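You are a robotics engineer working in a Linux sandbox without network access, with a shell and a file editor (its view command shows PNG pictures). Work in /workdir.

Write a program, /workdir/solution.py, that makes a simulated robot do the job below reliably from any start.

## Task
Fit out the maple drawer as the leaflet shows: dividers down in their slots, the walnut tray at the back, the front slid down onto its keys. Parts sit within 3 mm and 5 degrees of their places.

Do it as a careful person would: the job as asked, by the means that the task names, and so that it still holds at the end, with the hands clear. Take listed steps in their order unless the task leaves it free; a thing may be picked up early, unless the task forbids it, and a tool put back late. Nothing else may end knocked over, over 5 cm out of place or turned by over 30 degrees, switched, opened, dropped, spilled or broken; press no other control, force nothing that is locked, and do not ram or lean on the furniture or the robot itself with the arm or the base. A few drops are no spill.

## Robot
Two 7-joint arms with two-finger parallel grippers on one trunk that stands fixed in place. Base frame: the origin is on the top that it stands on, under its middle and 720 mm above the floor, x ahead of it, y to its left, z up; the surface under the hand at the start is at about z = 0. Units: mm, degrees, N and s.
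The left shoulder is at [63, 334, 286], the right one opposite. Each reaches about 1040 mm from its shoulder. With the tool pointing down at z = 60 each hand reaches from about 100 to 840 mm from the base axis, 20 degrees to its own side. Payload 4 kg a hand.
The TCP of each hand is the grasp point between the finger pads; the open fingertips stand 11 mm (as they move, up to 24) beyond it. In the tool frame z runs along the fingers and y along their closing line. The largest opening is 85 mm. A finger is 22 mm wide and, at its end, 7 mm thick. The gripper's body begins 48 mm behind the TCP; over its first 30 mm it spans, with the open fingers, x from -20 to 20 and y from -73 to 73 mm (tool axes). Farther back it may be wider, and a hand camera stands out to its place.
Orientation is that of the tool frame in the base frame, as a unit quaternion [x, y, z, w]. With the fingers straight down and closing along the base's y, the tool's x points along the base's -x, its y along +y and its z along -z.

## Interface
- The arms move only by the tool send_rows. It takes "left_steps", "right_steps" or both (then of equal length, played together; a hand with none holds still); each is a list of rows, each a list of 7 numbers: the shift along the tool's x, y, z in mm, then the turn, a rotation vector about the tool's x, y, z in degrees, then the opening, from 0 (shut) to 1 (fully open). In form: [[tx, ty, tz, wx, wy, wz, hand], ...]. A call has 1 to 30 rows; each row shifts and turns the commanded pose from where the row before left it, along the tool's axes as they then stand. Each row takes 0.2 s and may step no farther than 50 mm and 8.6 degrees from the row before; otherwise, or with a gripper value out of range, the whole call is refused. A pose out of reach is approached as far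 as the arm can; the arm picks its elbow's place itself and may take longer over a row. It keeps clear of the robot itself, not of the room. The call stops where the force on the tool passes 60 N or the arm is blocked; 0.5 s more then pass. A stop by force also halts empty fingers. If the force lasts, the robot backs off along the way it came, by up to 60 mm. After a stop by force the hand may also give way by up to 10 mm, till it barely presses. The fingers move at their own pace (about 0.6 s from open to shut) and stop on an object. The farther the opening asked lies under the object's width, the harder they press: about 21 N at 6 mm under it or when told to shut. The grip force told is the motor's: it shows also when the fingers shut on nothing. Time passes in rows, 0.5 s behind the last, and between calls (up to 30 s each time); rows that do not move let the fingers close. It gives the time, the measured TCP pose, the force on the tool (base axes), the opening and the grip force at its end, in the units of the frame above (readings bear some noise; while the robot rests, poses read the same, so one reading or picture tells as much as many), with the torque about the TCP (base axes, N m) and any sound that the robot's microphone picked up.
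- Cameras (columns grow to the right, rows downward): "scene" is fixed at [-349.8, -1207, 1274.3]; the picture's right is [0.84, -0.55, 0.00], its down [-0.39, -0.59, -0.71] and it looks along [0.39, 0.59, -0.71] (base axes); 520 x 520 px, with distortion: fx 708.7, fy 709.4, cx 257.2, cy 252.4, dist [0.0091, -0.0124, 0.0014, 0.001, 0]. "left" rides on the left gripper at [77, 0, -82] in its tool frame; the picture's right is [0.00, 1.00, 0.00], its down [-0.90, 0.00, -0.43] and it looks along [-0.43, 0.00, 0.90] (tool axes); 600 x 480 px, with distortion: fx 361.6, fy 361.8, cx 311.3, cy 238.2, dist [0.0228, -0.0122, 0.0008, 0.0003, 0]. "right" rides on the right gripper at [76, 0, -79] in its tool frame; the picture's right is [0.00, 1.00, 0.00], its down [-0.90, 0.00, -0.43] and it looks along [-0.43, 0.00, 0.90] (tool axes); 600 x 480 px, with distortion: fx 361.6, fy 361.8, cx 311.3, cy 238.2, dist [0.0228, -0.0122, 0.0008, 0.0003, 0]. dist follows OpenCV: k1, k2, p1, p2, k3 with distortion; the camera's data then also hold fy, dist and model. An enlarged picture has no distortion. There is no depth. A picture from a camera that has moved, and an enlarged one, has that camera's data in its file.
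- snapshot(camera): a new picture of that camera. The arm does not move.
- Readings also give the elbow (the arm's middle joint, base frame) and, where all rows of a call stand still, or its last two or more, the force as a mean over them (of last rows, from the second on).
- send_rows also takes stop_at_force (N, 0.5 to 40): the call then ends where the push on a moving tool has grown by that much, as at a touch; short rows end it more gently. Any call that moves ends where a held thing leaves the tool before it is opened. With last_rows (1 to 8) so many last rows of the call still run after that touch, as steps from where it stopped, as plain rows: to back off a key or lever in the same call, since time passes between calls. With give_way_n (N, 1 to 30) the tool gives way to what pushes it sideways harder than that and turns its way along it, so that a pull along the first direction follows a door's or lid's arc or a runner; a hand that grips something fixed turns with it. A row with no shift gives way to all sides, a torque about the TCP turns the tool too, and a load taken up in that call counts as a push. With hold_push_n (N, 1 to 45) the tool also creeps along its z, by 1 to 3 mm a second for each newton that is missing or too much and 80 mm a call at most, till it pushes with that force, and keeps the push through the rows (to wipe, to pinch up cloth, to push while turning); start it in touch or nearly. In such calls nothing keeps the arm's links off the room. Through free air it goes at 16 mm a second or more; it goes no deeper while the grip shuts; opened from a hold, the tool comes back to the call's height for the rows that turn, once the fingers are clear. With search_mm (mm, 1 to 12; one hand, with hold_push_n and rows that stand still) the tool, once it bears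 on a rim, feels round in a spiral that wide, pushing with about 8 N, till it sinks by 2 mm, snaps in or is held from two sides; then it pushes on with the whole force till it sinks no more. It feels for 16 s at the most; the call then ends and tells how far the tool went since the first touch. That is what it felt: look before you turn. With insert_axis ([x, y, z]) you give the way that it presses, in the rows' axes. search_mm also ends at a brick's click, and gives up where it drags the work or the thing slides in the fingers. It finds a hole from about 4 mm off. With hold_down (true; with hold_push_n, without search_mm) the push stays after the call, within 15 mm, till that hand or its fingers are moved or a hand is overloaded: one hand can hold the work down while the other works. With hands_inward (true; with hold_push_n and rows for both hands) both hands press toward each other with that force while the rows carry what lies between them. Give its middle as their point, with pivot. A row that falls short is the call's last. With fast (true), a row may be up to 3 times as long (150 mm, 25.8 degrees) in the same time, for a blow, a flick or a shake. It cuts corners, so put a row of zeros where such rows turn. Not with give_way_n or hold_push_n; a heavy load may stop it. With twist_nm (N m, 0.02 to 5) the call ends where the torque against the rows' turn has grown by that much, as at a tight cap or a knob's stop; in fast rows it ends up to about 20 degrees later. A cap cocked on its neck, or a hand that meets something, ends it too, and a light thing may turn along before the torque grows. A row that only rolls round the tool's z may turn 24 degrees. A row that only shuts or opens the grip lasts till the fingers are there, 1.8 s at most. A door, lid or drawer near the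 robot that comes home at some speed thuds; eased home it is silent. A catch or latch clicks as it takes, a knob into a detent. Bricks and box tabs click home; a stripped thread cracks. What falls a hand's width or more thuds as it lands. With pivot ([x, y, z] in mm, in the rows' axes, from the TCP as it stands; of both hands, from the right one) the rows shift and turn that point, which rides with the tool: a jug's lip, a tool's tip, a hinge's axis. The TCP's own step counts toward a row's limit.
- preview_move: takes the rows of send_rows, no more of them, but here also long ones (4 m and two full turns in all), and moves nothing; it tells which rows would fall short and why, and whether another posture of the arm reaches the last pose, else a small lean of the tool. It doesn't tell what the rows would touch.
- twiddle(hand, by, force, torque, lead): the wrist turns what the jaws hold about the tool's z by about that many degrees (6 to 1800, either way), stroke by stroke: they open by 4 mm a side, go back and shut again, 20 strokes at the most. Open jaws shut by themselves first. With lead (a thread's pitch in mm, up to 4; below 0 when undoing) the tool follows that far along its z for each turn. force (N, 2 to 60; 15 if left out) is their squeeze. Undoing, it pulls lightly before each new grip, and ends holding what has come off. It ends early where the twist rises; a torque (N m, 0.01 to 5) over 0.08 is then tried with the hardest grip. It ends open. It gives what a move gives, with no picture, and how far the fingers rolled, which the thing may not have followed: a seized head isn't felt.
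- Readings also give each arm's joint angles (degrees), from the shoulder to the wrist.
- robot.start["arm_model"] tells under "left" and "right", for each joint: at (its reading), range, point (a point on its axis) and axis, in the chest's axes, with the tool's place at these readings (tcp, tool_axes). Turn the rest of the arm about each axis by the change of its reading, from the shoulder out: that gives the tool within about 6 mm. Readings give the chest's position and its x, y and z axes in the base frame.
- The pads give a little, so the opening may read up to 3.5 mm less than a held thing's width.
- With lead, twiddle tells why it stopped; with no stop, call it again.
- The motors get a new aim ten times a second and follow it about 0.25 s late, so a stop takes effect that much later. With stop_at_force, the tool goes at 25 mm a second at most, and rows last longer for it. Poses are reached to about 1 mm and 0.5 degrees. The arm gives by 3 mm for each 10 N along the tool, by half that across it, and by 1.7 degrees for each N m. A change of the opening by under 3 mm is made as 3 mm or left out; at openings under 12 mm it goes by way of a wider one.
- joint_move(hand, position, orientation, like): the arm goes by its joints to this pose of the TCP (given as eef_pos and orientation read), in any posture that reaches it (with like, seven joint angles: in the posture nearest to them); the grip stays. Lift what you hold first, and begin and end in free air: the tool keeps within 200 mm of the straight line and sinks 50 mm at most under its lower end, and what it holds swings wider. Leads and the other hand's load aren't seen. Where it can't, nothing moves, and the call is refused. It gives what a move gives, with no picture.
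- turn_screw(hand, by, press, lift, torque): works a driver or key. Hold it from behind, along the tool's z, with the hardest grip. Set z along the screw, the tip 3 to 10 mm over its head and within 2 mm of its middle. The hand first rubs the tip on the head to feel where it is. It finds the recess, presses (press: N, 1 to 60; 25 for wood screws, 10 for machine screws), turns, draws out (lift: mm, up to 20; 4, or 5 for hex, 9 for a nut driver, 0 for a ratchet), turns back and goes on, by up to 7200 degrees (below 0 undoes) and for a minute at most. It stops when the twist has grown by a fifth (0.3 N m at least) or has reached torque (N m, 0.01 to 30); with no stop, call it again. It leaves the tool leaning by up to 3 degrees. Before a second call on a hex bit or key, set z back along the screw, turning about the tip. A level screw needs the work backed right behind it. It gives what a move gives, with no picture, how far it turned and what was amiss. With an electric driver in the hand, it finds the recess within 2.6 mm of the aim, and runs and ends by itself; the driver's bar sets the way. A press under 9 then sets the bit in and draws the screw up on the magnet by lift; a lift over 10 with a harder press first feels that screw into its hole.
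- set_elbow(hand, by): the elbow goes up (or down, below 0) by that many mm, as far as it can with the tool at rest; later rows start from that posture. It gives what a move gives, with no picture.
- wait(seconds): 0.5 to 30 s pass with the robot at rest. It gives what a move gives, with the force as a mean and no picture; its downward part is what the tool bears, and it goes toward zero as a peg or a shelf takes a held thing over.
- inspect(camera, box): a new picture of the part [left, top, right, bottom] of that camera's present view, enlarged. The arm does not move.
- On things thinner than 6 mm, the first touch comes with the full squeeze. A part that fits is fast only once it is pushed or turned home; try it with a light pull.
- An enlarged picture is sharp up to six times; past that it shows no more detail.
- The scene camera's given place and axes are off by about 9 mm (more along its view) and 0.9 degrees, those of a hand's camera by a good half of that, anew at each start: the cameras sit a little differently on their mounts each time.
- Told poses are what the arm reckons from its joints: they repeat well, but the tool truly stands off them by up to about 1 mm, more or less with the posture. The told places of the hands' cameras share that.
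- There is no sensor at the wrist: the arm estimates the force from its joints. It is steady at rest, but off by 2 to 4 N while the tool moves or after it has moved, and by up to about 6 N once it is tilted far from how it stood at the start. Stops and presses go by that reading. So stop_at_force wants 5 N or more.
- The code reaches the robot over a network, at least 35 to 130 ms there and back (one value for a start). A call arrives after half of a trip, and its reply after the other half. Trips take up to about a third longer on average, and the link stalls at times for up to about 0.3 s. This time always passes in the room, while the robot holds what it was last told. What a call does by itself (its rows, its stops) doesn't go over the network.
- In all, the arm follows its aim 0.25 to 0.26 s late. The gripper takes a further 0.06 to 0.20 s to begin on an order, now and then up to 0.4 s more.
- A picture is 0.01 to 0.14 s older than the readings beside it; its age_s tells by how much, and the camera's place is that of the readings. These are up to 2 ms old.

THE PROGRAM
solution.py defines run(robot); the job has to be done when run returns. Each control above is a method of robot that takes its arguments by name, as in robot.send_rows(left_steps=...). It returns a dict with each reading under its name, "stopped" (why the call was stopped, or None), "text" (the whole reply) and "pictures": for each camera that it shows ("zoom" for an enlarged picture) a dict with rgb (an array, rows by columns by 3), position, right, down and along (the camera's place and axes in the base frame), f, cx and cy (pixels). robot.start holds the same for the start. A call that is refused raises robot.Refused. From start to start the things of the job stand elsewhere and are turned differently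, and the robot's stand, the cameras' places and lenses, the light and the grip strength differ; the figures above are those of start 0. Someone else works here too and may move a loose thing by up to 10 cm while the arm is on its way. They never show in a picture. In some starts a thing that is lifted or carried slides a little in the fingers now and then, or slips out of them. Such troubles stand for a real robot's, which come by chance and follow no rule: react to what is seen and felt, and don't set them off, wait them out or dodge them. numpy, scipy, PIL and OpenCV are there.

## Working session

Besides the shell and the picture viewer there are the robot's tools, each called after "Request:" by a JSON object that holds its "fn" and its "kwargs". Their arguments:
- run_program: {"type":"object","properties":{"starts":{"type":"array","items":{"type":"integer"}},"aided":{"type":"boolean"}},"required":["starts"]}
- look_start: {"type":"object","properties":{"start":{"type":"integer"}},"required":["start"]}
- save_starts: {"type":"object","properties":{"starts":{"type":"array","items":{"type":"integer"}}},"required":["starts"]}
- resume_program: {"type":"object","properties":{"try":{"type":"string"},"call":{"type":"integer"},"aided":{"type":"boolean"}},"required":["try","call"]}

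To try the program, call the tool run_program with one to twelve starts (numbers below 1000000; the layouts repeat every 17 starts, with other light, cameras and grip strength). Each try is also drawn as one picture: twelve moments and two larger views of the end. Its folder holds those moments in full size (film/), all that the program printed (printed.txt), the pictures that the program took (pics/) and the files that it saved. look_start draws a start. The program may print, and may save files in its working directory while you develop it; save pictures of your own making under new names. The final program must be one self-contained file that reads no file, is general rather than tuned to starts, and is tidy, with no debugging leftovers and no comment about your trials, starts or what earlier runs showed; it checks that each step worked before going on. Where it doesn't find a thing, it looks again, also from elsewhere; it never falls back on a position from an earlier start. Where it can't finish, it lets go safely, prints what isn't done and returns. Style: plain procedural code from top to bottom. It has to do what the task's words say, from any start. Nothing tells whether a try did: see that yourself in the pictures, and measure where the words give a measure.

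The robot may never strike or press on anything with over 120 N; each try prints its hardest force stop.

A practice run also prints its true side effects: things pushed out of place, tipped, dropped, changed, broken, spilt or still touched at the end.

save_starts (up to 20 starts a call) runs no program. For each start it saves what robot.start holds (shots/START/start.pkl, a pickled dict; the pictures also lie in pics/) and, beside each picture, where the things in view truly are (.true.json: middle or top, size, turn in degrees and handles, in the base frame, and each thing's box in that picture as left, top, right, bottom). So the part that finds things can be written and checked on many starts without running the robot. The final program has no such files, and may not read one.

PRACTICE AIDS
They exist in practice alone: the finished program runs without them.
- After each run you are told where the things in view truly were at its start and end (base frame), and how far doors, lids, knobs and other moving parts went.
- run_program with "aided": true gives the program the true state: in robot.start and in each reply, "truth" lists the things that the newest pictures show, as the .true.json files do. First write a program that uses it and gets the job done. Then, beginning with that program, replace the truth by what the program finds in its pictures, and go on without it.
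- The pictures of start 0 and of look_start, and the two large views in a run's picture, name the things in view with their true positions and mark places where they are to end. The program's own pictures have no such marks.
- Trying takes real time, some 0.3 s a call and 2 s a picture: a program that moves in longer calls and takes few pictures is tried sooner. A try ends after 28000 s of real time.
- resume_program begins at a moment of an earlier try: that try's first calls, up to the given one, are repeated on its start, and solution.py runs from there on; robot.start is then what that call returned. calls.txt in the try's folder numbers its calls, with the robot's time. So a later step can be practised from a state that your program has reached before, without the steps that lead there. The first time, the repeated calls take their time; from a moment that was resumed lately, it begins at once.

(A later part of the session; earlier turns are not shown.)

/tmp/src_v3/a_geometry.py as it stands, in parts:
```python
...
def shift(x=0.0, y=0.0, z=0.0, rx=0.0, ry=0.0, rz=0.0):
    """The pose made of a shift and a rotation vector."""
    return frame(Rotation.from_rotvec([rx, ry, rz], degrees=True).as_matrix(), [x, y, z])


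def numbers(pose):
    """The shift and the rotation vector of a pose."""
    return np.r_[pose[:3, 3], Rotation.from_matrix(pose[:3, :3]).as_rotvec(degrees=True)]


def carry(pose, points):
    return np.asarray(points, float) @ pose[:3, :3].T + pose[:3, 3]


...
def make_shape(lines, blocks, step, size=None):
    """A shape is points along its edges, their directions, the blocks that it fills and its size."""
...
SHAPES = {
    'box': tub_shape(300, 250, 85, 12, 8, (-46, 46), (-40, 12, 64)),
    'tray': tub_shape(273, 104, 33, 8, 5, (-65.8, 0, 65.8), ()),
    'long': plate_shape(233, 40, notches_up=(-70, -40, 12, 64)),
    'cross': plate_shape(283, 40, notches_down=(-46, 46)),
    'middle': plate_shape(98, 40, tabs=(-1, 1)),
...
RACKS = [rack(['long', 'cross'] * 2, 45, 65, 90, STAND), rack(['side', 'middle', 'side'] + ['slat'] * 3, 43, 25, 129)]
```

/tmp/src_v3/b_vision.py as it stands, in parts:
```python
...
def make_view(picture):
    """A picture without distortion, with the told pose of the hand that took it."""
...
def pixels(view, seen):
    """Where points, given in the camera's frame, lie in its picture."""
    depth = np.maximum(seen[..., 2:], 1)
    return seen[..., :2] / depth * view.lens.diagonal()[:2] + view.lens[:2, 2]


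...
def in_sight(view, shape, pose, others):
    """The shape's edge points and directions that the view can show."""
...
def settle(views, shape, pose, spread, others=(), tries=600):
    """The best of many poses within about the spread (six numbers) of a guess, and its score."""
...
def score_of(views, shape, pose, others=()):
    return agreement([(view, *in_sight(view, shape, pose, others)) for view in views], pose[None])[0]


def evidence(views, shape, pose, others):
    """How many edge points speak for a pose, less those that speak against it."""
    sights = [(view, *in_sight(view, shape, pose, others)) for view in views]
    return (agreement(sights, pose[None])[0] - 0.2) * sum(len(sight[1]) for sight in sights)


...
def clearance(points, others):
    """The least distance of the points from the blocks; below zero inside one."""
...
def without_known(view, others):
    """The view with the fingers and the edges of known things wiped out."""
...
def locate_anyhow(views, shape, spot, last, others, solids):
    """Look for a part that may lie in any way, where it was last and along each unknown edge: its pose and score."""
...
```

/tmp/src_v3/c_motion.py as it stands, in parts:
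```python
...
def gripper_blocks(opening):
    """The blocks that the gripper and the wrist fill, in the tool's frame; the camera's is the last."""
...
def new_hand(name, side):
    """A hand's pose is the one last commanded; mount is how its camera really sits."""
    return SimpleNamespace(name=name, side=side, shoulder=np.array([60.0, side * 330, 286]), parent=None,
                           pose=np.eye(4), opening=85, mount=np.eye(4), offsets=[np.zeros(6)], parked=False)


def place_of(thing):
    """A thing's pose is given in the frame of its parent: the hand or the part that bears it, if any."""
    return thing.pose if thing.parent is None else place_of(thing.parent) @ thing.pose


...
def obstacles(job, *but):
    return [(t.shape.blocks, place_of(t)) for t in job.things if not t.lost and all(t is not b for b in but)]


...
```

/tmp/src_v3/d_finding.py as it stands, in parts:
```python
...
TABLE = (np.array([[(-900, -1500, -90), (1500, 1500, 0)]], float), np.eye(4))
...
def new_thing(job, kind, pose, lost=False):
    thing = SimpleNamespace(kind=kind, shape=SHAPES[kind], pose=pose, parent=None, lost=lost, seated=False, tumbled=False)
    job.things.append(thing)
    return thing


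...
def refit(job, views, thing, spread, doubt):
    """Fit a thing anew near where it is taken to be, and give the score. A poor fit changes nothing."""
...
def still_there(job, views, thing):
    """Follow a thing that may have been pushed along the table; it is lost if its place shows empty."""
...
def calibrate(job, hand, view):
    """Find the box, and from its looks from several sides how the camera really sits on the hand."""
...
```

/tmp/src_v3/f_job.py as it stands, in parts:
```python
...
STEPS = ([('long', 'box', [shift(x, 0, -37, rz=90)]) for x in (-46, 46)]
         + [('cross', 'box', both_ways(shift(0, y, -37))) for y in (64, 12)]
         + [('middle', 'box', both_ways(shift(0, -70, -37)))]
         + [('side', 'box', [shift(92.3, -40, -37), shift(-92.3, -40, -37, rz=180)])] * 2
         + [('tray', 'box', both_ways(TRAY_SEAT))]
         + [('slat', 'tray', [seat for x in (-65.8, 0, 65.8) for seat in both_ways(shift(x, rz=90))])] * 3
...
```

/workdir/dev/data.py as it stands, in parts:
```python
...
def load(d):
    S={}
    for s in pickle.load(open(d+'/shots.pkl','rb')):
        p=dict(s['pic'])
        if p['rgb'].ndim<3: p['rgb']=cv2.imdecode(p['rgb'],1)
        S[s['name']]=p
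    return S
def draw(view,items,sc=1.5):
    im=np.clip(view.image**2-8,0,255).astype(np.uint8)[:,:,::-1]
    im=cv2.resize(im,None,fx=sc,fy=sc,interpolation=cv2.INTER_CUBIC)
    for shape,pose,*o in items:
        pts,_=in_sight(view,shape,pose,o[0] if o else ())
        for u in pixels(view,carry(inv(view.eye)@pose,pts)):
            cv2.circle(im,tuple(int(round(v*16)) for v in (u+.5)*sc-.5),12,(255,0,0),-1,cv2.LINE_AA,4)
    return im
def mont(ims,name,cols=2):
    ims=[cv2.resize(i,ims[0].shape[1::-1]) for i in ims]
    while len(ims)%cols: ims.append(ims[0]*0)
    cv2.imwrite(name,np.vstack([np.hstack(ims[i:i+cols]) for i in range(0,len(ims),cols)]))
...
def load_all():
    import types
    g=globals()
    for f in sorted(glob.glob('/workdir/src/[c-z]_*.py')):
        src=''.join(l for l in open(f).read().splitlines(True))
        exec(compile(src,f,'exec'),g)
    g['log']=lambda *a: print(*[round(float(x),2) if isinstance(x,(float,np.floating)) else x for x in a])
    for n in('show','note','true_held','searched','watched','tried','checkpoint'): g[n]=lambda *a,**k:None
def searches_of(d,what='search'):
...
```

```bash
cd /workdir; ls runs/020_start105 runs/020_start105/pics | tail -14; tail -22 runs/020_start105/calls.txt | cut -c1-160
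```

```text
461_right.json
461_right.png
463_right.json
463_right.png
465_right.json
465_right.png
470_left.json
470_left.png
472_left.json
472_left.png
476_left.json
476_left.png
478_left.json
478_left.png
412 1006.0 s send_rows
413 1006.1 s snapshot
414 1009.0 s send_rows
415 1009.1 s snapshot
416 1013.6 s send_rows
417 1013.8 s snapshot
418 1030.0 s send_rows
419 1031.9 s send_rows
420 1036.7 s send_rows
421 1036.8 s snapshot
422 1041.2 s send_rows
423 1041.3 s snapshot
424 1044.3 s send_rows
425 1047.7 s joint_move
426 1048.9 s send_rows
427 1048.9 s snapshot
428 1053.4 s send_rows
429 1053.5 s snapshot
430 1090.0 s send_rows
431 1092.0 s send_rows
432 1094.8 s joint_move
433 1096.0 s send_rows
```

```bash
cd /workdir; ls runs/020_start105/pics | tail -24 | grep png; python3 - <<'P'
import cv2,glob,numpy as np
f=sorted(glob.glob('runs/020_start105/pics/*.png'))[-6:]
ims=[cv2.resize(cv2.imread(x),(600,480)) for x in f]
cv2.imwrite('/tmp/m.jpg',np.vstack([np.hstack(ims[:3]),np.hstack(ims[3:])]))
P
```

```text
448_right.png
451_right.png
453_right.png
455_right.png
459_right.png
461_right.png
463_right.png
465_right.png
470_left.png
472_left.png
476_left.png
478_left.png
```

View /tmp/m.jpg

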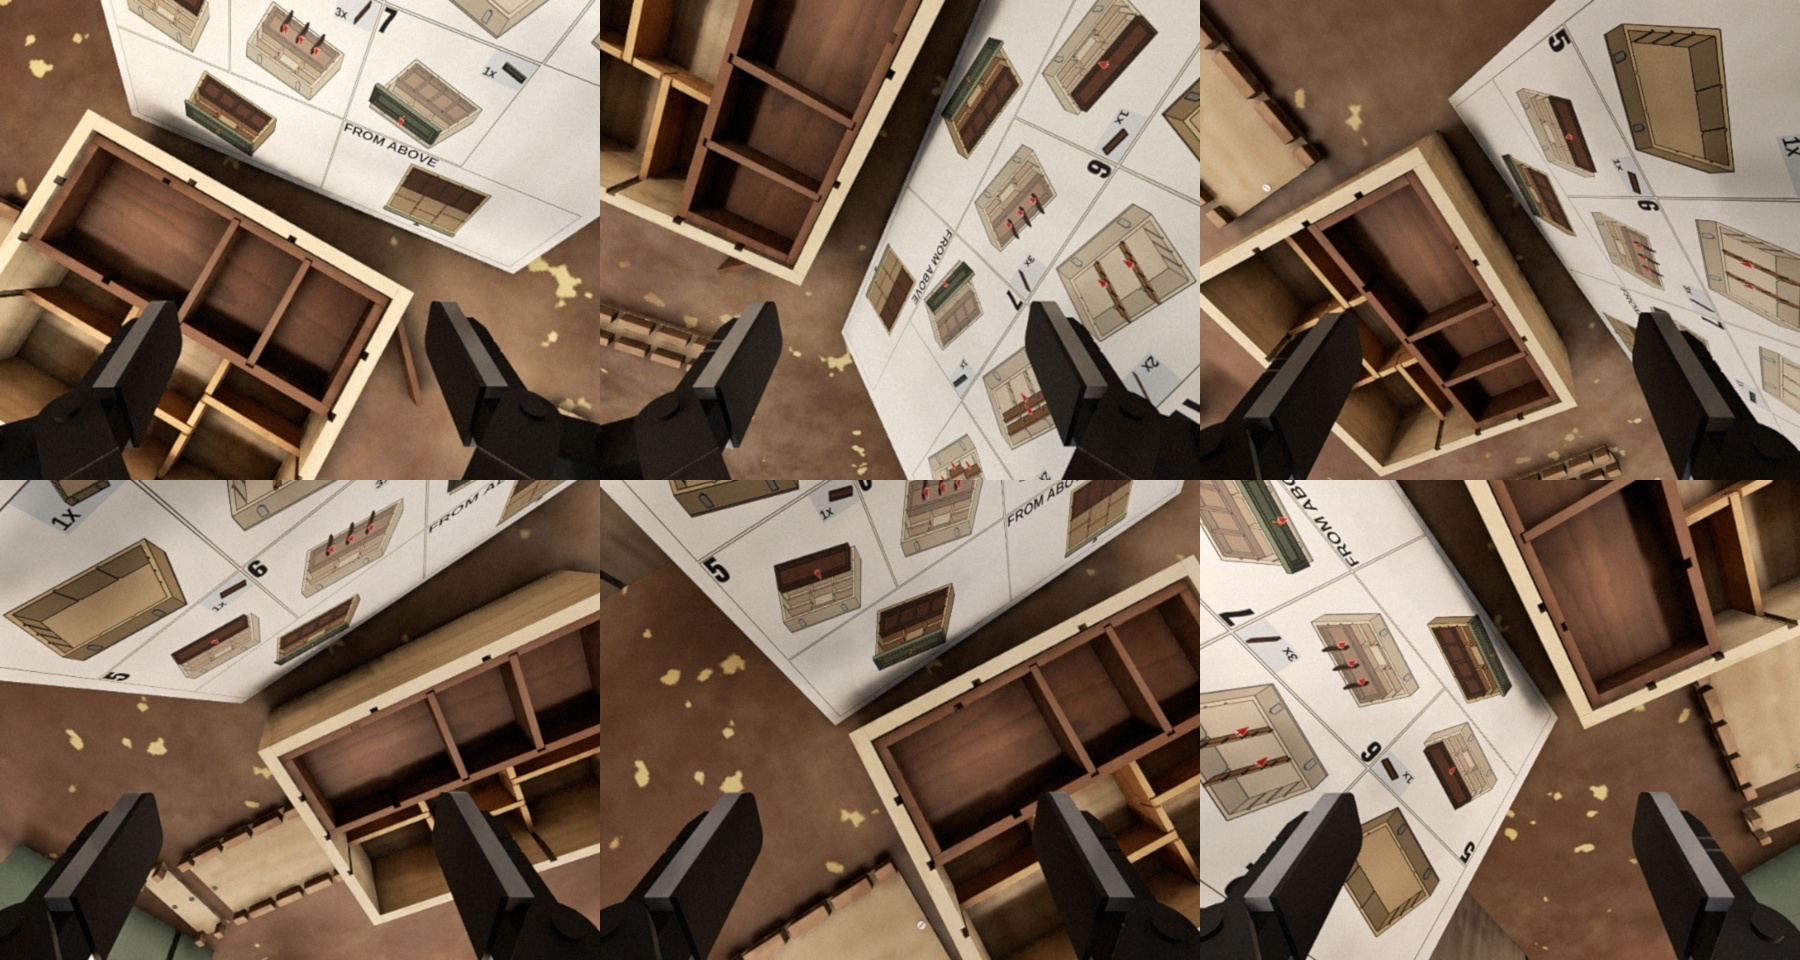

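```bash
cd /workdir; sed -n '372,433p' runs/020_start105/calls.txt | awk '{printf "%s:%s:%s ", $1,$2,substr($4,1,5)}'; echo; ls runs/020_start105/pics | grep png | tail -30 | tr '\n' ' '; cat runs/020_start105/pics/448_right.json | head -c 600; python3 - <<'P'
import cv2,glob,numpy as np
f=sorted(glob.glob('runs/020_start105/pics/*.png'))[-18:-6]
ims=[cv2.putText(cv2.resize(cv2.imread(x),(450,360)),x[-14:],(5,20),0,.7,(0,0,255),2) for x in f]
cv2.imwrite('/tmp/m.jpg',np.vstack([np.hstack(ims[k:k+4]) for k in (0,4,8)]))
P
```

```text
372:911.4:send_ 373:916.0:send_ 374:916.0:snaps 375:920.0:send_ 376:920.0:inspe 377:923.2:send_ 378:923.2:inspe 379:924.6:send_ 380:926.5:send_ 381:926.6:snaps 382:933.3:send_ 383:936.1:send_ 384:937.3:send_ 385:938.6:send_ 386:940.0:send_ 387:940.1:snaps 388:941.7:send_ 389:941.7:snaps 390:946.8:send_ 391:951.2:send_ 392:951.3:snaps 393:952.5:send_ 394:955.9:send_ 395:957.2:send_ 396:959.0:send_ 397:962.0:send_ 398:963.1:send_ 399:964.3:send_ 400:969.9:send_ 401:969.9:snaps 402:974.2:send_ 403:974.2:snaps 404:977.1:send_ 405:977.1:snaps 406:981.8:send_ 407:981.9:snaps 408:996.4:send_ 409:1000.5:joint 410:1001.7:send_ 411:1001.8:snaps 412:1006.0:send_ 413:1006.1:snaps 414:1009.0:send_ 415:1009.1:snaps 416:1013.6:send_ 417:1013.8:snaps 418:1030.0:send_ 419:1031.9:send_ 420:1036.7:send_ 421:1036.8:snaps 422:1041.2:send_ 423:1041.3:snaps 424:1044.3:send_ 425:1047.7:joint 426:1048.9:send_ 427:1048.9:snaps 428:1053.4:send_ 429:1053.5:snaps 430:1090.0:send_ 431:1092.0:send_ 432:1094.8:joint 433:1096.0:send_ 
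371_right.png 377_right.png 379_right.png 384_right.png 390_right.png 392_zoom.png 396_zoom.png 399_right.png 406_right.png 408_right.png 414_right.png 420_right.png 422_zoom.png 425_zoom.png 428_right.png 434_right.png 436_right.png 439_right.png 448_right.png 451_right.png 453_right.png 455_right.png 459_right.png 461_right.png 463_right.png 465_right.png 470_left.png 472_left.png 476_left.png 478_left.png {"position": [489.7, -276.8, 356.4], "right": [-0.9398, -0.3418, -0.0036], "down": [-0.31, 0.8477, 0.4305], "along": [-0.1441, 0.4057, -0.9026], "f": 361.6, "cx": 311.3, "cy": 238.2, "fy": 361.8, "dist": [0.0228, -0.0122, 0.0008, 0.0003, 0], "model": "radial", "age_s": 0.031}
```

View /tmp/m.jpg

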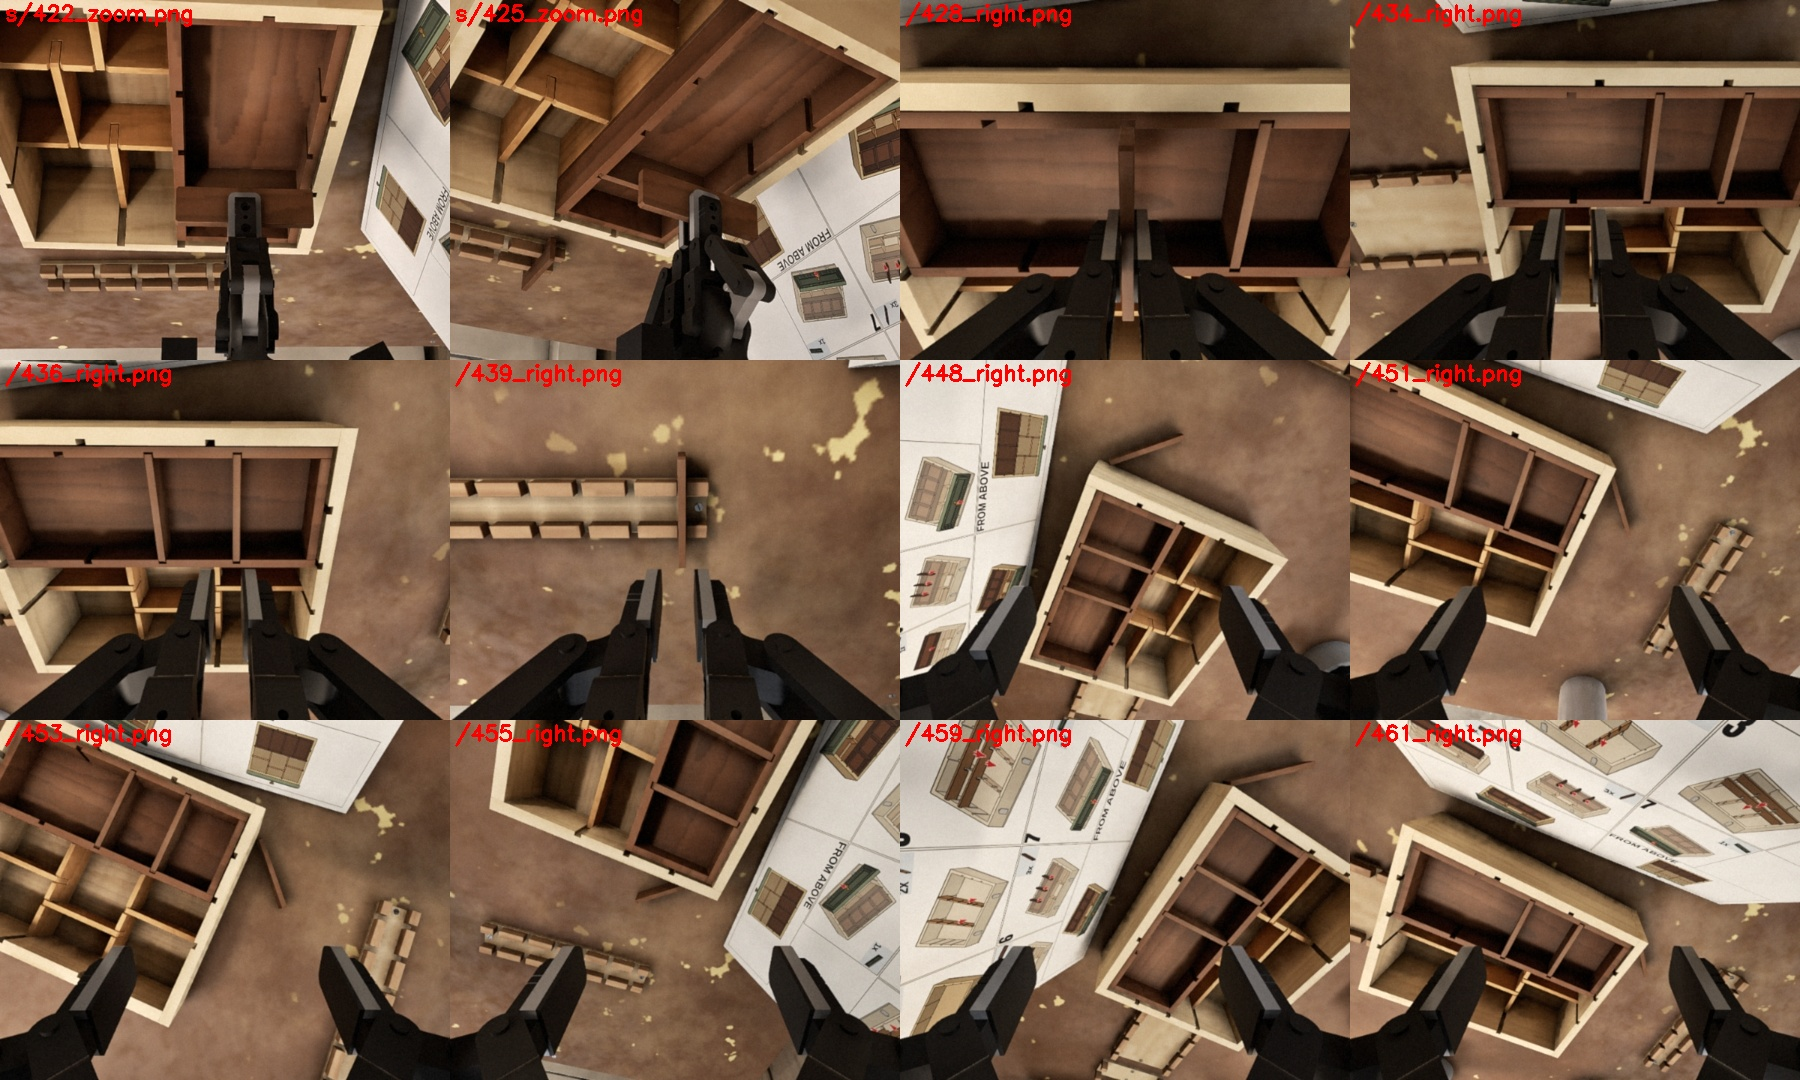

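```bash
cd /workdir; cat dev/data.py; cat dev/evalsearch.py; ls runs/020_start105/pics | grep png | head -24 | tr '\n' ' '
```

```text
import sys,pickle,json,glob,time,numpy as np,cv2
np.set_printoptions(precision=2,suppress=True,linewidth=200)
for f in sorted(glob.glob('/workdir/src/[ab]_*.py')): exec(compile(open(f).read(),f,'exec'))
def truth_of(k):
    T={}
    for f in glob.glob(f'/workdir/shots/{k%17}/pics/*.true.json'):
        for t in json.load(open(f))['things']: T[(t['name'],tuple(t['centre']))]=t
    return list(T.values())
def kind_of(n):
    for k in('box','tray','long','cross','middle','side','slat','front','leaflet'):
        if k in n: return k
def true_pose(t):
    k=kind_of(t['name']); P=shift(*t['centre'][:2],t['foot_top_z'][1],rz=t['yaw'])
    return P@shift(y={"box":3,"front":12}.get(k,0))
def load(d):
    S={}
    for s in pickle.load(open(d+'/shots.pkl','rb')):
        p=dict(s['pic'])
        if p['rgb'].ndim<3: p['rgb']=cv2.imdecode(p['rgb'],1)
        S[s['name']]=p
    return S
def draw(view,items,sc=1.5):
    im=np.clip(view.image**2-8,0,255).astype(np.uint8)[:,:,::-1]
    im=cv2.resize(im,None,fx=sc,fy=sc,interpolation=cv2.INTER_CUBIC)
    for shape,pose,*o in items:
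        pts,_=in_sight(view,shape,pose,o[0] if o else ())
        for u in pixels(view,carry(inv(view.eye)@pose,pts)):
            cv2.circle(im,tuple(int(round(v*16)) for v in (u+.5)*sc-.5),12,(255,0,0),-1,cv2.LINE_AA,4)
    return im
def mont(ims,name,cols=2):
    ims=[cv2.resize(i,ims[0].shape[1::-1]) for i in ims]
    while len(ims)%cols: ims.append(ims[0]*0)
    cv2.imwrite(name,np.vstack([np.hstack(ims[i:i+cols]) for i in range(0,len(ims),cols)]))
def calls_of(d):
    C=pickle.load(open(d+'/calls.pkl','rb'))
    return C
def pic_of(C,n):
    p=dict(list(C[n][2]['pictures'].values())[0]); p['rgb']=cv2.imdecode(p['rgb'],1); return p
def load_all():
    import types
    g=globals()
    for f in sorted(glob.glob('/workdir/src/[c-z]_*.py')):
        src=''.join(l for l in open(f).read().splitlines(True))
        exec(compile(src,f,'exec'),g)
    g['log']=lambda *a: print(*[round(float(x),2) if isinstance(x,(float,np.floating)) else x for x in a])
    for n in('show','note','true_held','searched','watched','tried','checkpoint'): g[n]=lambda *a,**k:None
def searches_of(d,what='search'):
    C=calls_of(d); out=[]
    for tag,slim,kind,spot,pose,score,ts,job in pickle.load(open(d+'/notes.pkl','rb'))[0]:
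        if tag!=what: continue
        views=[]
        for n,eye,blockers in slim:
            c=next(i for i,c in enumerate(C) if isinstance(c[2],dict) and c[2].get('n')==n)
            v=make_view(pic_of(C,c)); v.told=v.eye; v.eye=eye; v.blockers=blockers; v.n=n; views.append(v)
        job=pickle.loads(job)
        for t in job.things: t.shape=SHAPES[t.kind]
        job.racks=[(RACKS[k].blocks,p) for k,(b,p) in zip((1,0),job.racks)]
        out.append(SimpleNamespace(views=views,kind=kind,spot=spot,pose=pose,score=score,truth=ts,job=job,run=d))
    return out
# usage: evalsearch.py runs/... : reruns the general finder on all searches of these runs
exec(open('/workdir/dev/data.py').read()); load_all()
from multiprocessing import Pool
def mid(kind,P):
    b=SHAPES[kind].blocks.reshape(-1,3); return carry(P,(b.min(0)+b.max(0))/2)
def one(d):
    out=[]
    for k,s in enumerate(searches_of(d)[:int(sys.argv[1])]):
        if not s.truth: continue
        t=time.time(); o=obstacles(s.job)
        P,sc=locate_anyhow(s.views,SHAPES[s.kind],s.spot,[],o+s.job.racks,o+s.job.racks+[TABLE])
        T=min(s.truth,key=lambda T:norm(mid(s.kind,P)-T['centre'])); tilt=np.degrees(np.arccos(np.clip(P[2,2],-1,1)))
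        ok=norm(mid(s.kind,P)-T['centre'])<3.5
        out.append(f"{d[5:]} {k} {s.kind} true {T['centre']} {T['tilt']} off {norm(np.array(T['centre'][:2])-s.spot[:2]):.0f} found {mid(s.kind,P).round()} {tilt:.0f} score {sc:.2f} ev {evidence(s.views,SHAPES[s.kind],P,o):.0f} {'OK' if ok else 'WRONG'} {time.time()-t:.0f}s")
    return out
if __name__=='__main__':
    cv2.setNumThreads(1)
    with Pool(2) as p:
        for o in p.imap(one,sys.argv[2:]): print('\n'.join(o),flush=True)
000_left.png 000_right.png 000_scene.png 013_right.png 016_right.png 018_right.png 021_right.png 023_right.png 028_right.png 031_right.png 033_right.png 036_right.png 038_right.png 041_right.png 043_right.png 046_right.png 048_right.png 051_right.png 053_right.png 057_right.png 059_right.png 062_right.png 064_right.png 069_left.png 
```

```bash
cd /workdir; cat > /tmp/t30.py <<'P'
exec(open('/workdir/dev/data.py').read()); load_all()
D='/workdir/runs/020_start105/pics/'
def V(name,mount=np.eye(4),opening=85):
    p=json.load(open(D+name+'.json')); p['rgb']=cv2.imread(D+name+'.png')[:,:,::-1]
    v=make_view(p); v.told=v.eye; v.eye=v.eye@mount; v.blockers=[(gripper_blocks(opening)[:-1],v.hand)]; v.n=int(name[:3]); return v
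left,right=new_hand('left',1),new_hand('right',-1); left.other,right.other=right,left
job=SimpleNamespace(hands=[left,right],things=[],racks=[],failed=[],jams=0,bias=0)
job.box=new_thing(job,'box',shift(350,0,85),lost=True)
look_around=lambda *a:[V(f'{n:03d}_right') for n in (16,18,21,23)]
print(calibrate(job,right,V('013_right')), numbers(job.box.pose))
views=[V(f'{n}_right',right.mount) for n in (448,451,453,455)]
job.box.pose=shift(393,-48,85,rz=-94)@shift(y=3)
still_there(job,views,job.box); 
used={}
for kind,into,seats in STEPS[:10]:
    par=next(t for t in job.things if t.kind==into)
    taken=[t.pose[:3,3] for t in job.things if t.parent is par]
    seats=[s for s in seats if all(norm(s[:3,3]-p)>20 for p in taken)]
    if kind=='slat': seats.sort(key=lambda s:(place_of(par)@s)[1,3])
    t=new_thing(job,kind,seats[0]); t.parent=par; t.seated=True
    if kind=='tray': refit(job,views,t,(3,5,1,0,0,1),(3,5,.5,.1,.1,1))
job.racks=[(RACKS[1].blocks,shift(347.5,-415,46,rz=-90)),(RACKS[0].blocks,shift(355,217.5,46))]
pickle.dump((job,right.mount,views),open('/tmp/c105.pkl','wb'))
o=obstacles(job)
T=shift(460,-241,28,rz=-142)
Tp,sc=settle(views,SHAPES['slat'],T,(3,3,2,2,1,2),o); print('true',sc,numbers(Tp))
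bare=[without_known(v,o+job.racks) for v in views]
print(score_of(bare,SHAPES['slat'],Tp,o),evidence(bare,SHAPES['slat'],Tp,o),clearance(carry(Tp,SHAPES['slat'].points),o+job.racks+[TABLE]))
for spot in ([450,-200,40],[455,-170,40]):
    t=time.time();P,sc=locate_anyhow(views,SHAPES['slat'],np.array(spot),shift(*spot,rz=-100),o+job.racks,o+job.racks+[TABLE]); print(numbers(P),sc,evidence(bare,SHAPES['slat'],P,o),time.time()-t)
mont([draw(v,[(SHAPES['slat'],Tp,o),(SHAPES['slat'],P,o)]) for v in views],'/tmp/m.jpg')
P
python3 /tmp/t30.py
```

```text
box 0.66 [398.87 -38.11  75.97  -0.    -0.   -94.44]
calib right [ 2.42  1.02 -8.04 -0.32  0.24  0.12  4.77 -0.11 -0.9   0.02  0.    0.01] 0.26
True [398.39 -42.86  84.1    0.02  -0.02 -94.43]
refit box 0.5 [ 1.13 -0.09 -0.62  0.17 -0.16  0.09]
refit tray 0.5 [-0.19 -0.24 -0.88 -0.14 -0.02  0.1 ]
true 0.5218179834300074 [ 458.23 -242.27   26.8     1.4    -2.05 -141.88]
0.5041153615691125 80.89468617738393 -1.6507379478777793
[ 565.97  -89.75    6.2  -123.15  117.71  -13.54] 0.5092272095332872 91.84048123138628 6.349283456802368
[ 565.97  -89.75    6.2  -123.15  117.71  -13.54] 0.5092272095332872 91.84048123138628 6.457687854766846
```

View /tmp/m.jpg

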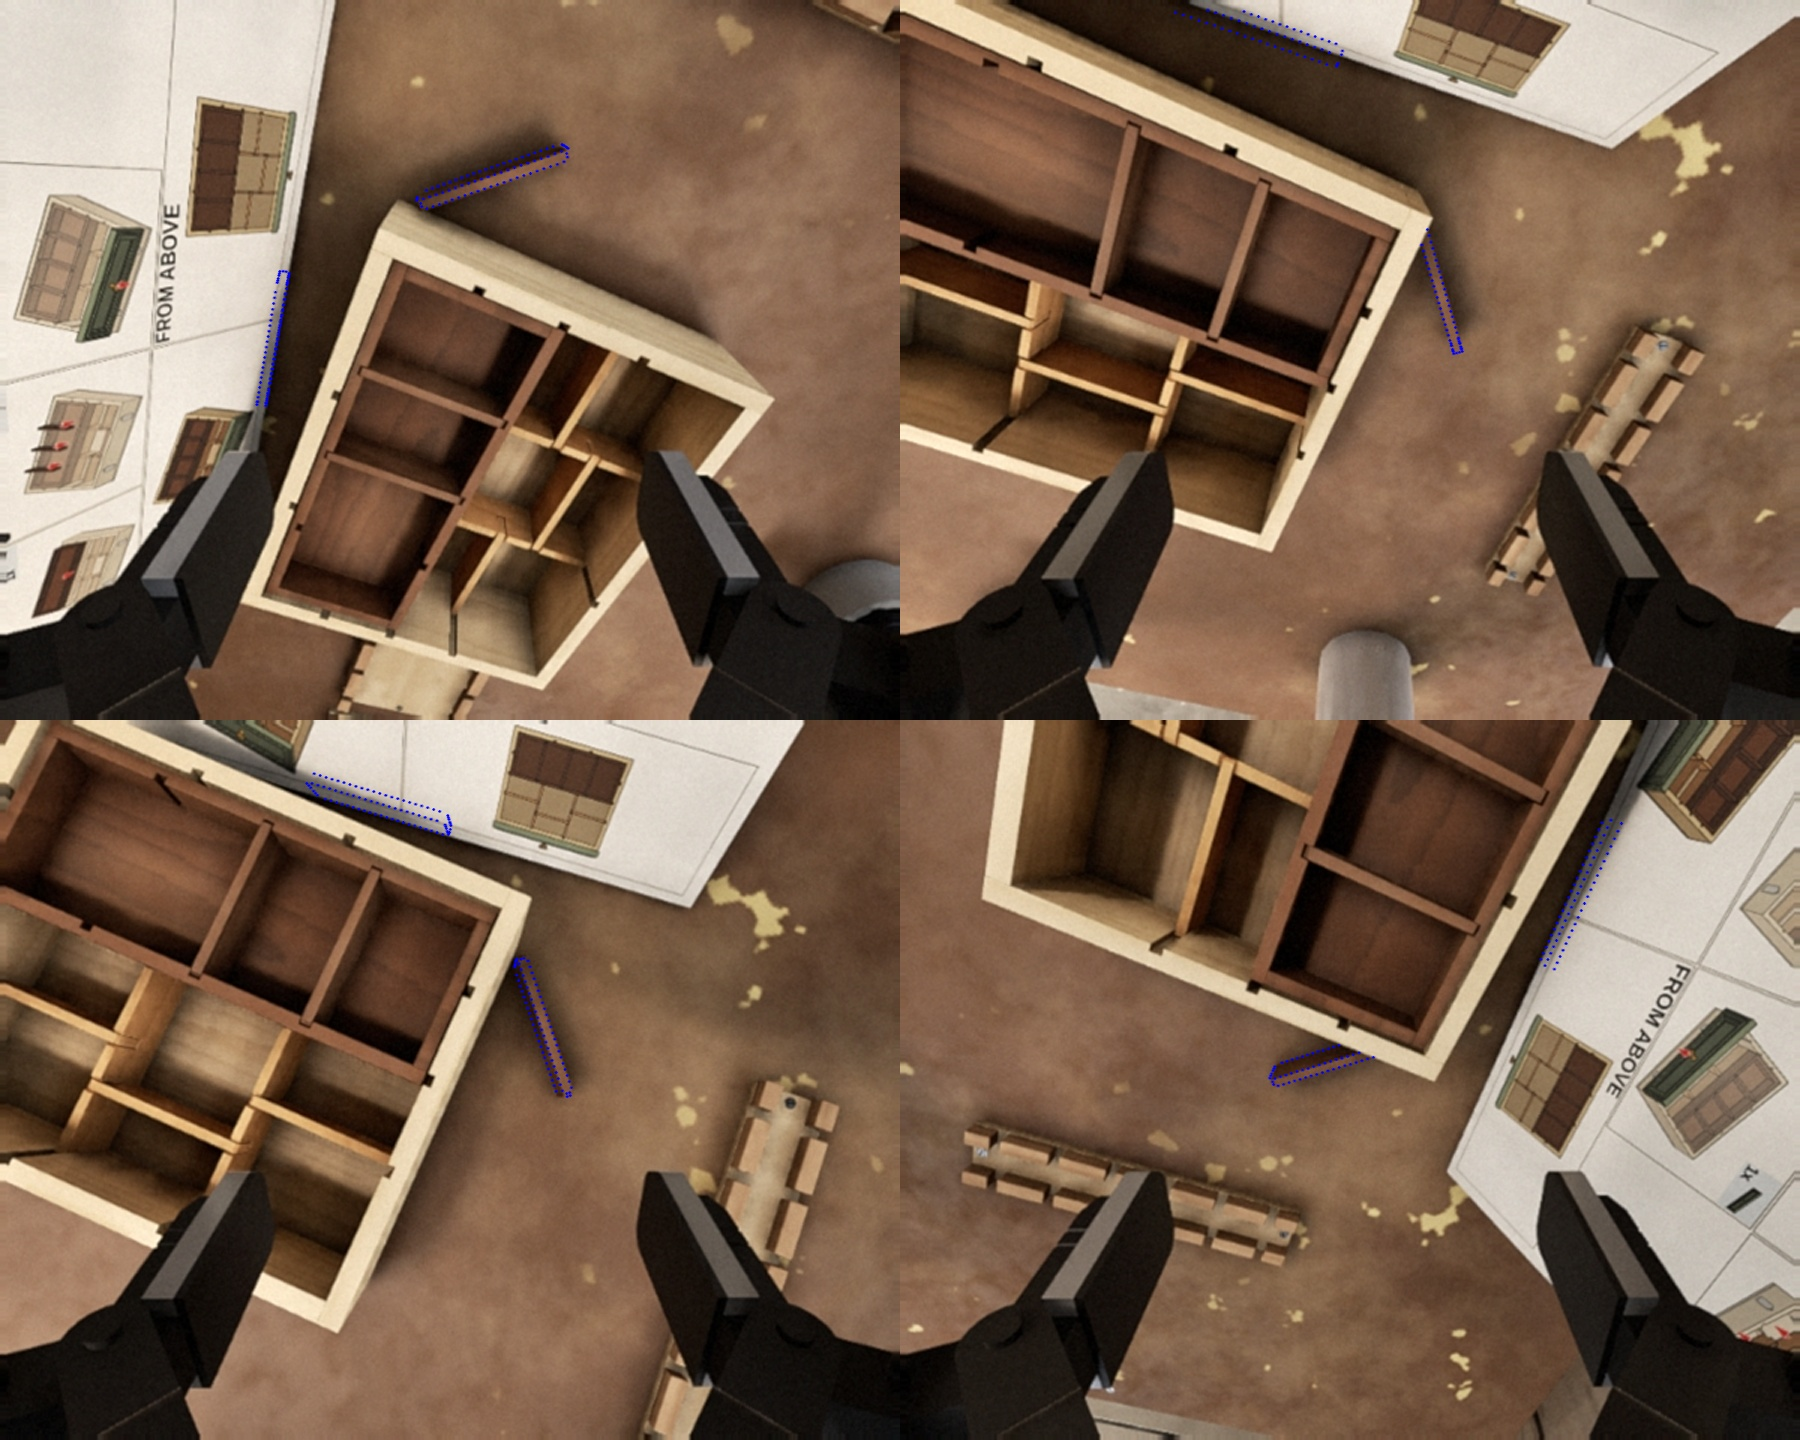

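```bash
cd /workdir; cat > /tmp/t31.py <<'P'
exec(open('/workdir/dev/data.py').read()); load_all()
def skin(shape):
    l,w,h=shape.size
    lines=[((8-l/2,y*w/2,-z*h),(l/2-8,y*w/2,-z*h)) for y,z in ((-1,.25),(-1,.75),(1,.25),(1,.75))]
    if w==6: lines+=[((8-l/2,0,-z*h),(l/2-8,0,-z*h)) for z in (0,1)]
    return make_shape(lines,shape.blocks,l/20)
def tints(views,shape,pose,others):
    out=[]
    for v in views:
        pts,_=in_sight(v,skin(shape),pose,others)
        if len(pts):
            u=np.round(pixels(v,carry(inv(v.eye)@pose,pts))).astype(int)
            out.append(cv2.blur(v.image,(2,2))[u[:,1],u[:,0]])
    c=np.log(np.vstack(out+[np.ones((0,3))]))*2
    return np.c_[c[:,0]-c[:,2],c[:,0]-c[:,1],c.mean(1)]
def mid(kind,P):
    b=SHAPES[kind].blocks.reshape(-1,3); return carry(P,(b.min(0)+b.max(0))/2)
def rep(tag,views,kind,P,o,sc):
    t=tints(views,SHAPES[kind],P,o)
    if len(t): print(tag,kind,f'{sc:.2f}',len(t),'R/B',np.percentile(t[:,0],[10,50,90]),'R/G',np.percentile(t[:,1],[10,50,90]),'lum',np.exp(np.percentile(t[:,2],[10,50,90])).round())
if __name__=='__main__':
  job,_,views=pickle.load(open('/tmp/c105.pkl','rb')); o=obstacles(job)
  rep('105 true',views,'slat',shift(458.23,-242.27,26.8,1.4,-2.05,-141.88),o,.5); rep('105 false',views,'slat',shift(565.97,-89.75,6.2,-123.15,117.71,-13.54),o,.5)
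  for d in sorted(glob.glob('runs/01[0-9]_*')):
    try: S=searches_of(d)
    except Exception as e: continue
    for s in S[:3]:
        ok=any(norm(mid(s.kind,s.pose)-T['centre'])<5 for T in s.truth)
        rep(d[5:]+(' ok' if ok else ' BAD'),s.views,s.kind,s.pose,obstacles(s.job),s.score)
P
python3 /tmp/t31.py 2>&1 | cut -c1-150
```

```text
105 true slat 0.50 220 R/B [0.6  0.69 0.99] R/G [0.31 0.36 0.49] lum [ 32.  68. 103.]
105 false slat 0.50 210 R/B [0.09 0.14 0.27] R/G [0.04 0.06 0.15] lum [ 42. 106. 166.]
013_start4 BAD tray 0.77 107 R/B [0.68 0.74 0.99] R/G [0.37 0.4  0.53] lum [ 45.  86. 100.]
013_start4 BAD front 0.55 36 R/B [0.04 0.12 0.3 ] R/G [-0.    0.02  0.04] lum [ 79. 249. 258.]
013_start4 BAD front 0.32 108 R/B [0.06 0.27 0.58] R/G [0.   0.11 0.24] lum [ 78. 161. 258.]
014_start22 ok tray 0.64 76 R/B [0.81 0.97 1.19] R/G [0.43 0.5  0.6 ] lum [31. 37. 45.]
014_start22 BAD front 0.38 38 R/B [0.13 0.14 0.15] R/G [-0.06 -0.05 -0.04] lum [113. 123. 135.]
014_start22 BAD front 0.37 19 R/B [0.14 0.15 0.17] R/G [-0.05 -0.05 -0.04] lum [112. 120. 125.]
014_start4 ok tray 0.62 76 R/B [0.82 0.97 1.2 ] R/G [0.44 0.51 0.56] lum [24. 46. 68.]
014_start4 ok front 0.55 73 R/B [0.34 0.38 0.48] R/G [0.04 0.08 0.16] lum [107. 132. 150.]
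015_start4 BAD long 0.00 302 R/B [0.35 0.54 0.76] R/G [0.09 0.28 0.38] lum [ 78. 162. 227.]
016_start0 ok tray 0.63 76 R/B [0.83 1.01 1.22] R/G [0.42 0.49 0.55] lum [33. 46. 61.]
016_start0 ok front 0.57 99 R/B [0.28 0.34 0.41] R/G [0.   0.03 0.08] lum [105. 137. 175.]
016_start0 ok side 0.61 204 R/B [0.48 0.85 1.31] R/G [0.15 0.33 0.53] lum [ 52. 112. 187.]
016_start1 ok tray 0.64 76 R/B [0.84 0.99 1.19] R/G [0.44 0.52 0.62] lum [32. 43. 56.]
016_start1 ok front 0.60 75 R/B [0.19 0.24 0.28] R/G [-0.01  0.    0.03] lum [111. 148. 177.]
016_start1 ok tray 0.57 95 R/B [0.71 0.89 1.05] R/G [0.41 0.49 0.58] lum [18. 58. 85.]
016_start2 ok tray 0.61 76 R/B [0.7  0.88 1.15] R/G [0.35 0.45 0.56] lum [24. 32. 41.]
016_start2 ok front 0.60 75 R/B [0.31 0.35 0.39] R/G [0.04 0.07 0.12] lum [105. 120. 139.]
016_start3 ok tray 0.70 77 R/B [0.81 0.99 1.08] R/G [0.42 0.5  0.58] lum [22. 33. 40.]
016_start3 ok tray 0.62 76 R/B [0.76 0.92 1.12] R/G [0.38 0.46 0.55] lum [28. 33. 41.]
016_start3 ok front 0.59 38 R/B [0.21 0.23 0.26] R/G [-0.    0.    0.02] lum [ 86. 101. 111.]
016_start5 ok tray 0.63 76 R/B [0.67 0.82 0.96] R/G [0.36 0.41 0.48] lum [36. 46. 59.]
016_start5 ok front 0.62 38 R/B [0.13 0.15 0.18] R/G [-0.06 -0.04 -0.02] lum [106. 127. 142.]
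016_start6 ok tray 0.58 76 R/B [0.74 0.94 1.16] R/G [0.38 0.46 0.55] lum [23. 29. 42.]
016_start6 ok front 0.61 88 R/B [0.32 0.45 0.63] R/G [0.02 0.13 0.23] lum [46. 70. 83.]
017_start7 ok side 0.58 204 R/B [0.58 1.   1.18] R/G [0.21 0.45 0.5 ] lum [ 47.  74. 174.]
017_start8 ok slat 0.41 221 R/B [0.56 0.65 0.91] R/G [0.31 0.36 0.52] lum [ 14.  82. 108.]
017_start8 ok slat 0.41 204 R/B [0.58 0.66 0.79] R/G [0.31 0.36 0.48] lum [15. 74. 97.]
018_start13 ok tray 0.71 33 R/B [0.59 0.95 1.07] R/G [0.29 0.53 0.58] lum [21. 27. 56.]
018_start13 ok tray 0.62 76 R/B [0.61 0.77 0.97] R/G [0.31 0.41 0.5 ] lum [27. 33. 45.]
018_start14 ok middle 0.65 180 R/B [0.68 0.73 1.33] R/G [0.25 0.28 0.55] lum [ 34. 142. 156.]
018_start14 ok middle 0.75 204 R/B [0.65 0.7  0.89] R/G [0.24 0.27 0.39] lum [ 59. 145. 156.]
019_start10 ok front 0.64 76 R/B [0.11 0.16 0.18] R/G [-0.03 -0.02 -0.  ] lum [111. 130. 150.]
019_start16 ok cross 0.70 228 R/B [0.54 0.67 0.98] R/G [0.18 0.23 0.41] lum [ 63. 164. 182.]
019_start8 ok cross 0.67 224 R/B [0.62 0.73 0.99] R/G [0.23 0.28 0.42] lum [ 69. 165. 185.]
019_start8 ok slat 0.40 204 R/B [0.58 0.64 0.76] R/G [0.32 0.35 0.42] lum [ 14.  85. 107.]
```

```bash
cd /workdir; grep -h -B1 -A0 "DROPPED" runs/01[6-9]_*/log.txt | cut -c1-110 | grep -v '^--' | head -24; grep -h "LIES" runs/01[6-9]_*/log.txt | grep -v "17.0\]\|53.0\]\|59.0\]" | cut -c1-110; cat dev/ed.py
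```

```text
[310] STOP stopped in row 6 (right hand): the held thing left the tool; the commanded  []
[310] DROPPED slat [ 369.83 -416.07   62.01]
[373] STOP stopped in row 6 (right hand): the held thing left the tool; the commanded  []
[373] DROPPED slat [ 455.81 -416.65   62.07]
[160] travel left [219. 103. 159.] -171 False [64.1, 57.7, -21.5, 39.5, 17.8, 84.6, 7.8]
[160] DROPPED middle [ 279.04 -296.28  177.36]
[160] travel right [409. -49. 165.] -94 False [60.1, 44.0, 3.8, 64.0, -2.6, 71.9, 92.0]
[160] DROPPED cross [372.01 174.46 181.14]
[125] travel left [434. -44. 154.] 94 False [31.0, 22.0, -5.5, 106.6, 2.8, 51.9, -3.2]
[125] DROPPED cross [386.76  98.73 172.23]
[380] travel right [425.  22. 143.] -176 False [-3.1, 22.6, 11.1, 108.2, -5.7, 49.4, 105.1]
[380] DROPPED slat [ 455.46 -407.82  160.1 ]
[200] LIES [483.0, -140.0, 38.0] -8.0 tilt 12 found [ 483. -139.   37.] tilt 12 OK
[320] LIES [379.0, -225.0, 81.0] -98.0 tilt 18 found [ 379. -225.   80.] tilt 18 OK
[352] LIES [381.0, -222.0, 81.0] 82.0 tilt 15 found [ 381. -222.   81.] tilt 165 OK
[380] LIES [450.0, 23.0, 38.0] 15.0 tilt 12 found [449.  23.  38.] tilt 12 OK
[323] LIES [369.0, -415.0, 20.0] -90.0 tilt 0 found [ 371. -416.   19.] tilt 3 OK
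[384] LIES [454.0, -415.0, 20.0] -90.0 tilt 0 found [ 455. -416.   19.] tilt 178 OK
[171] LIES [355.0, -426.0, 3.0] 156.0 tilt 90 found [ 355. -425.    3.] tilt 90 OK
[182] LIES [355.0, -426.0, 3.0] 156.0 tilt 90 found [ 355. -426.    3.] tilt 90 OK
[176] LIES [356.0, 202.0, 21.0] -14.0 tilt 90 found [355. 203.  21.] tilt 90 OK
[135] LIES [381.0, 162.0, 21.0] -10.0 tilt 90 found [381. 161.  21.] tilt 89 OK
[393] LIES [455.0, -413.0, 20.0] -90.0 tilt 0 found [ 456. -413.   18.] tilt 1 OK
def sub(f,a,b):
    f='/workdir/src/'+f; s=open(f).read(); assert s.count(a)==1,(f,a,s.count(a)); open(f,'w').write(s.replace(a,b))
def cut(f,a,b,new):
    """replace from marker a up to (not including) marker b; b=None: to the end"""
    f='/workdir/src/'+f; s=open(f).read(); i=s.index(a); j=len(s) if b is None else s.index(b,i+1); open(f,'w').write(s[:i]+new+s[j:])
```

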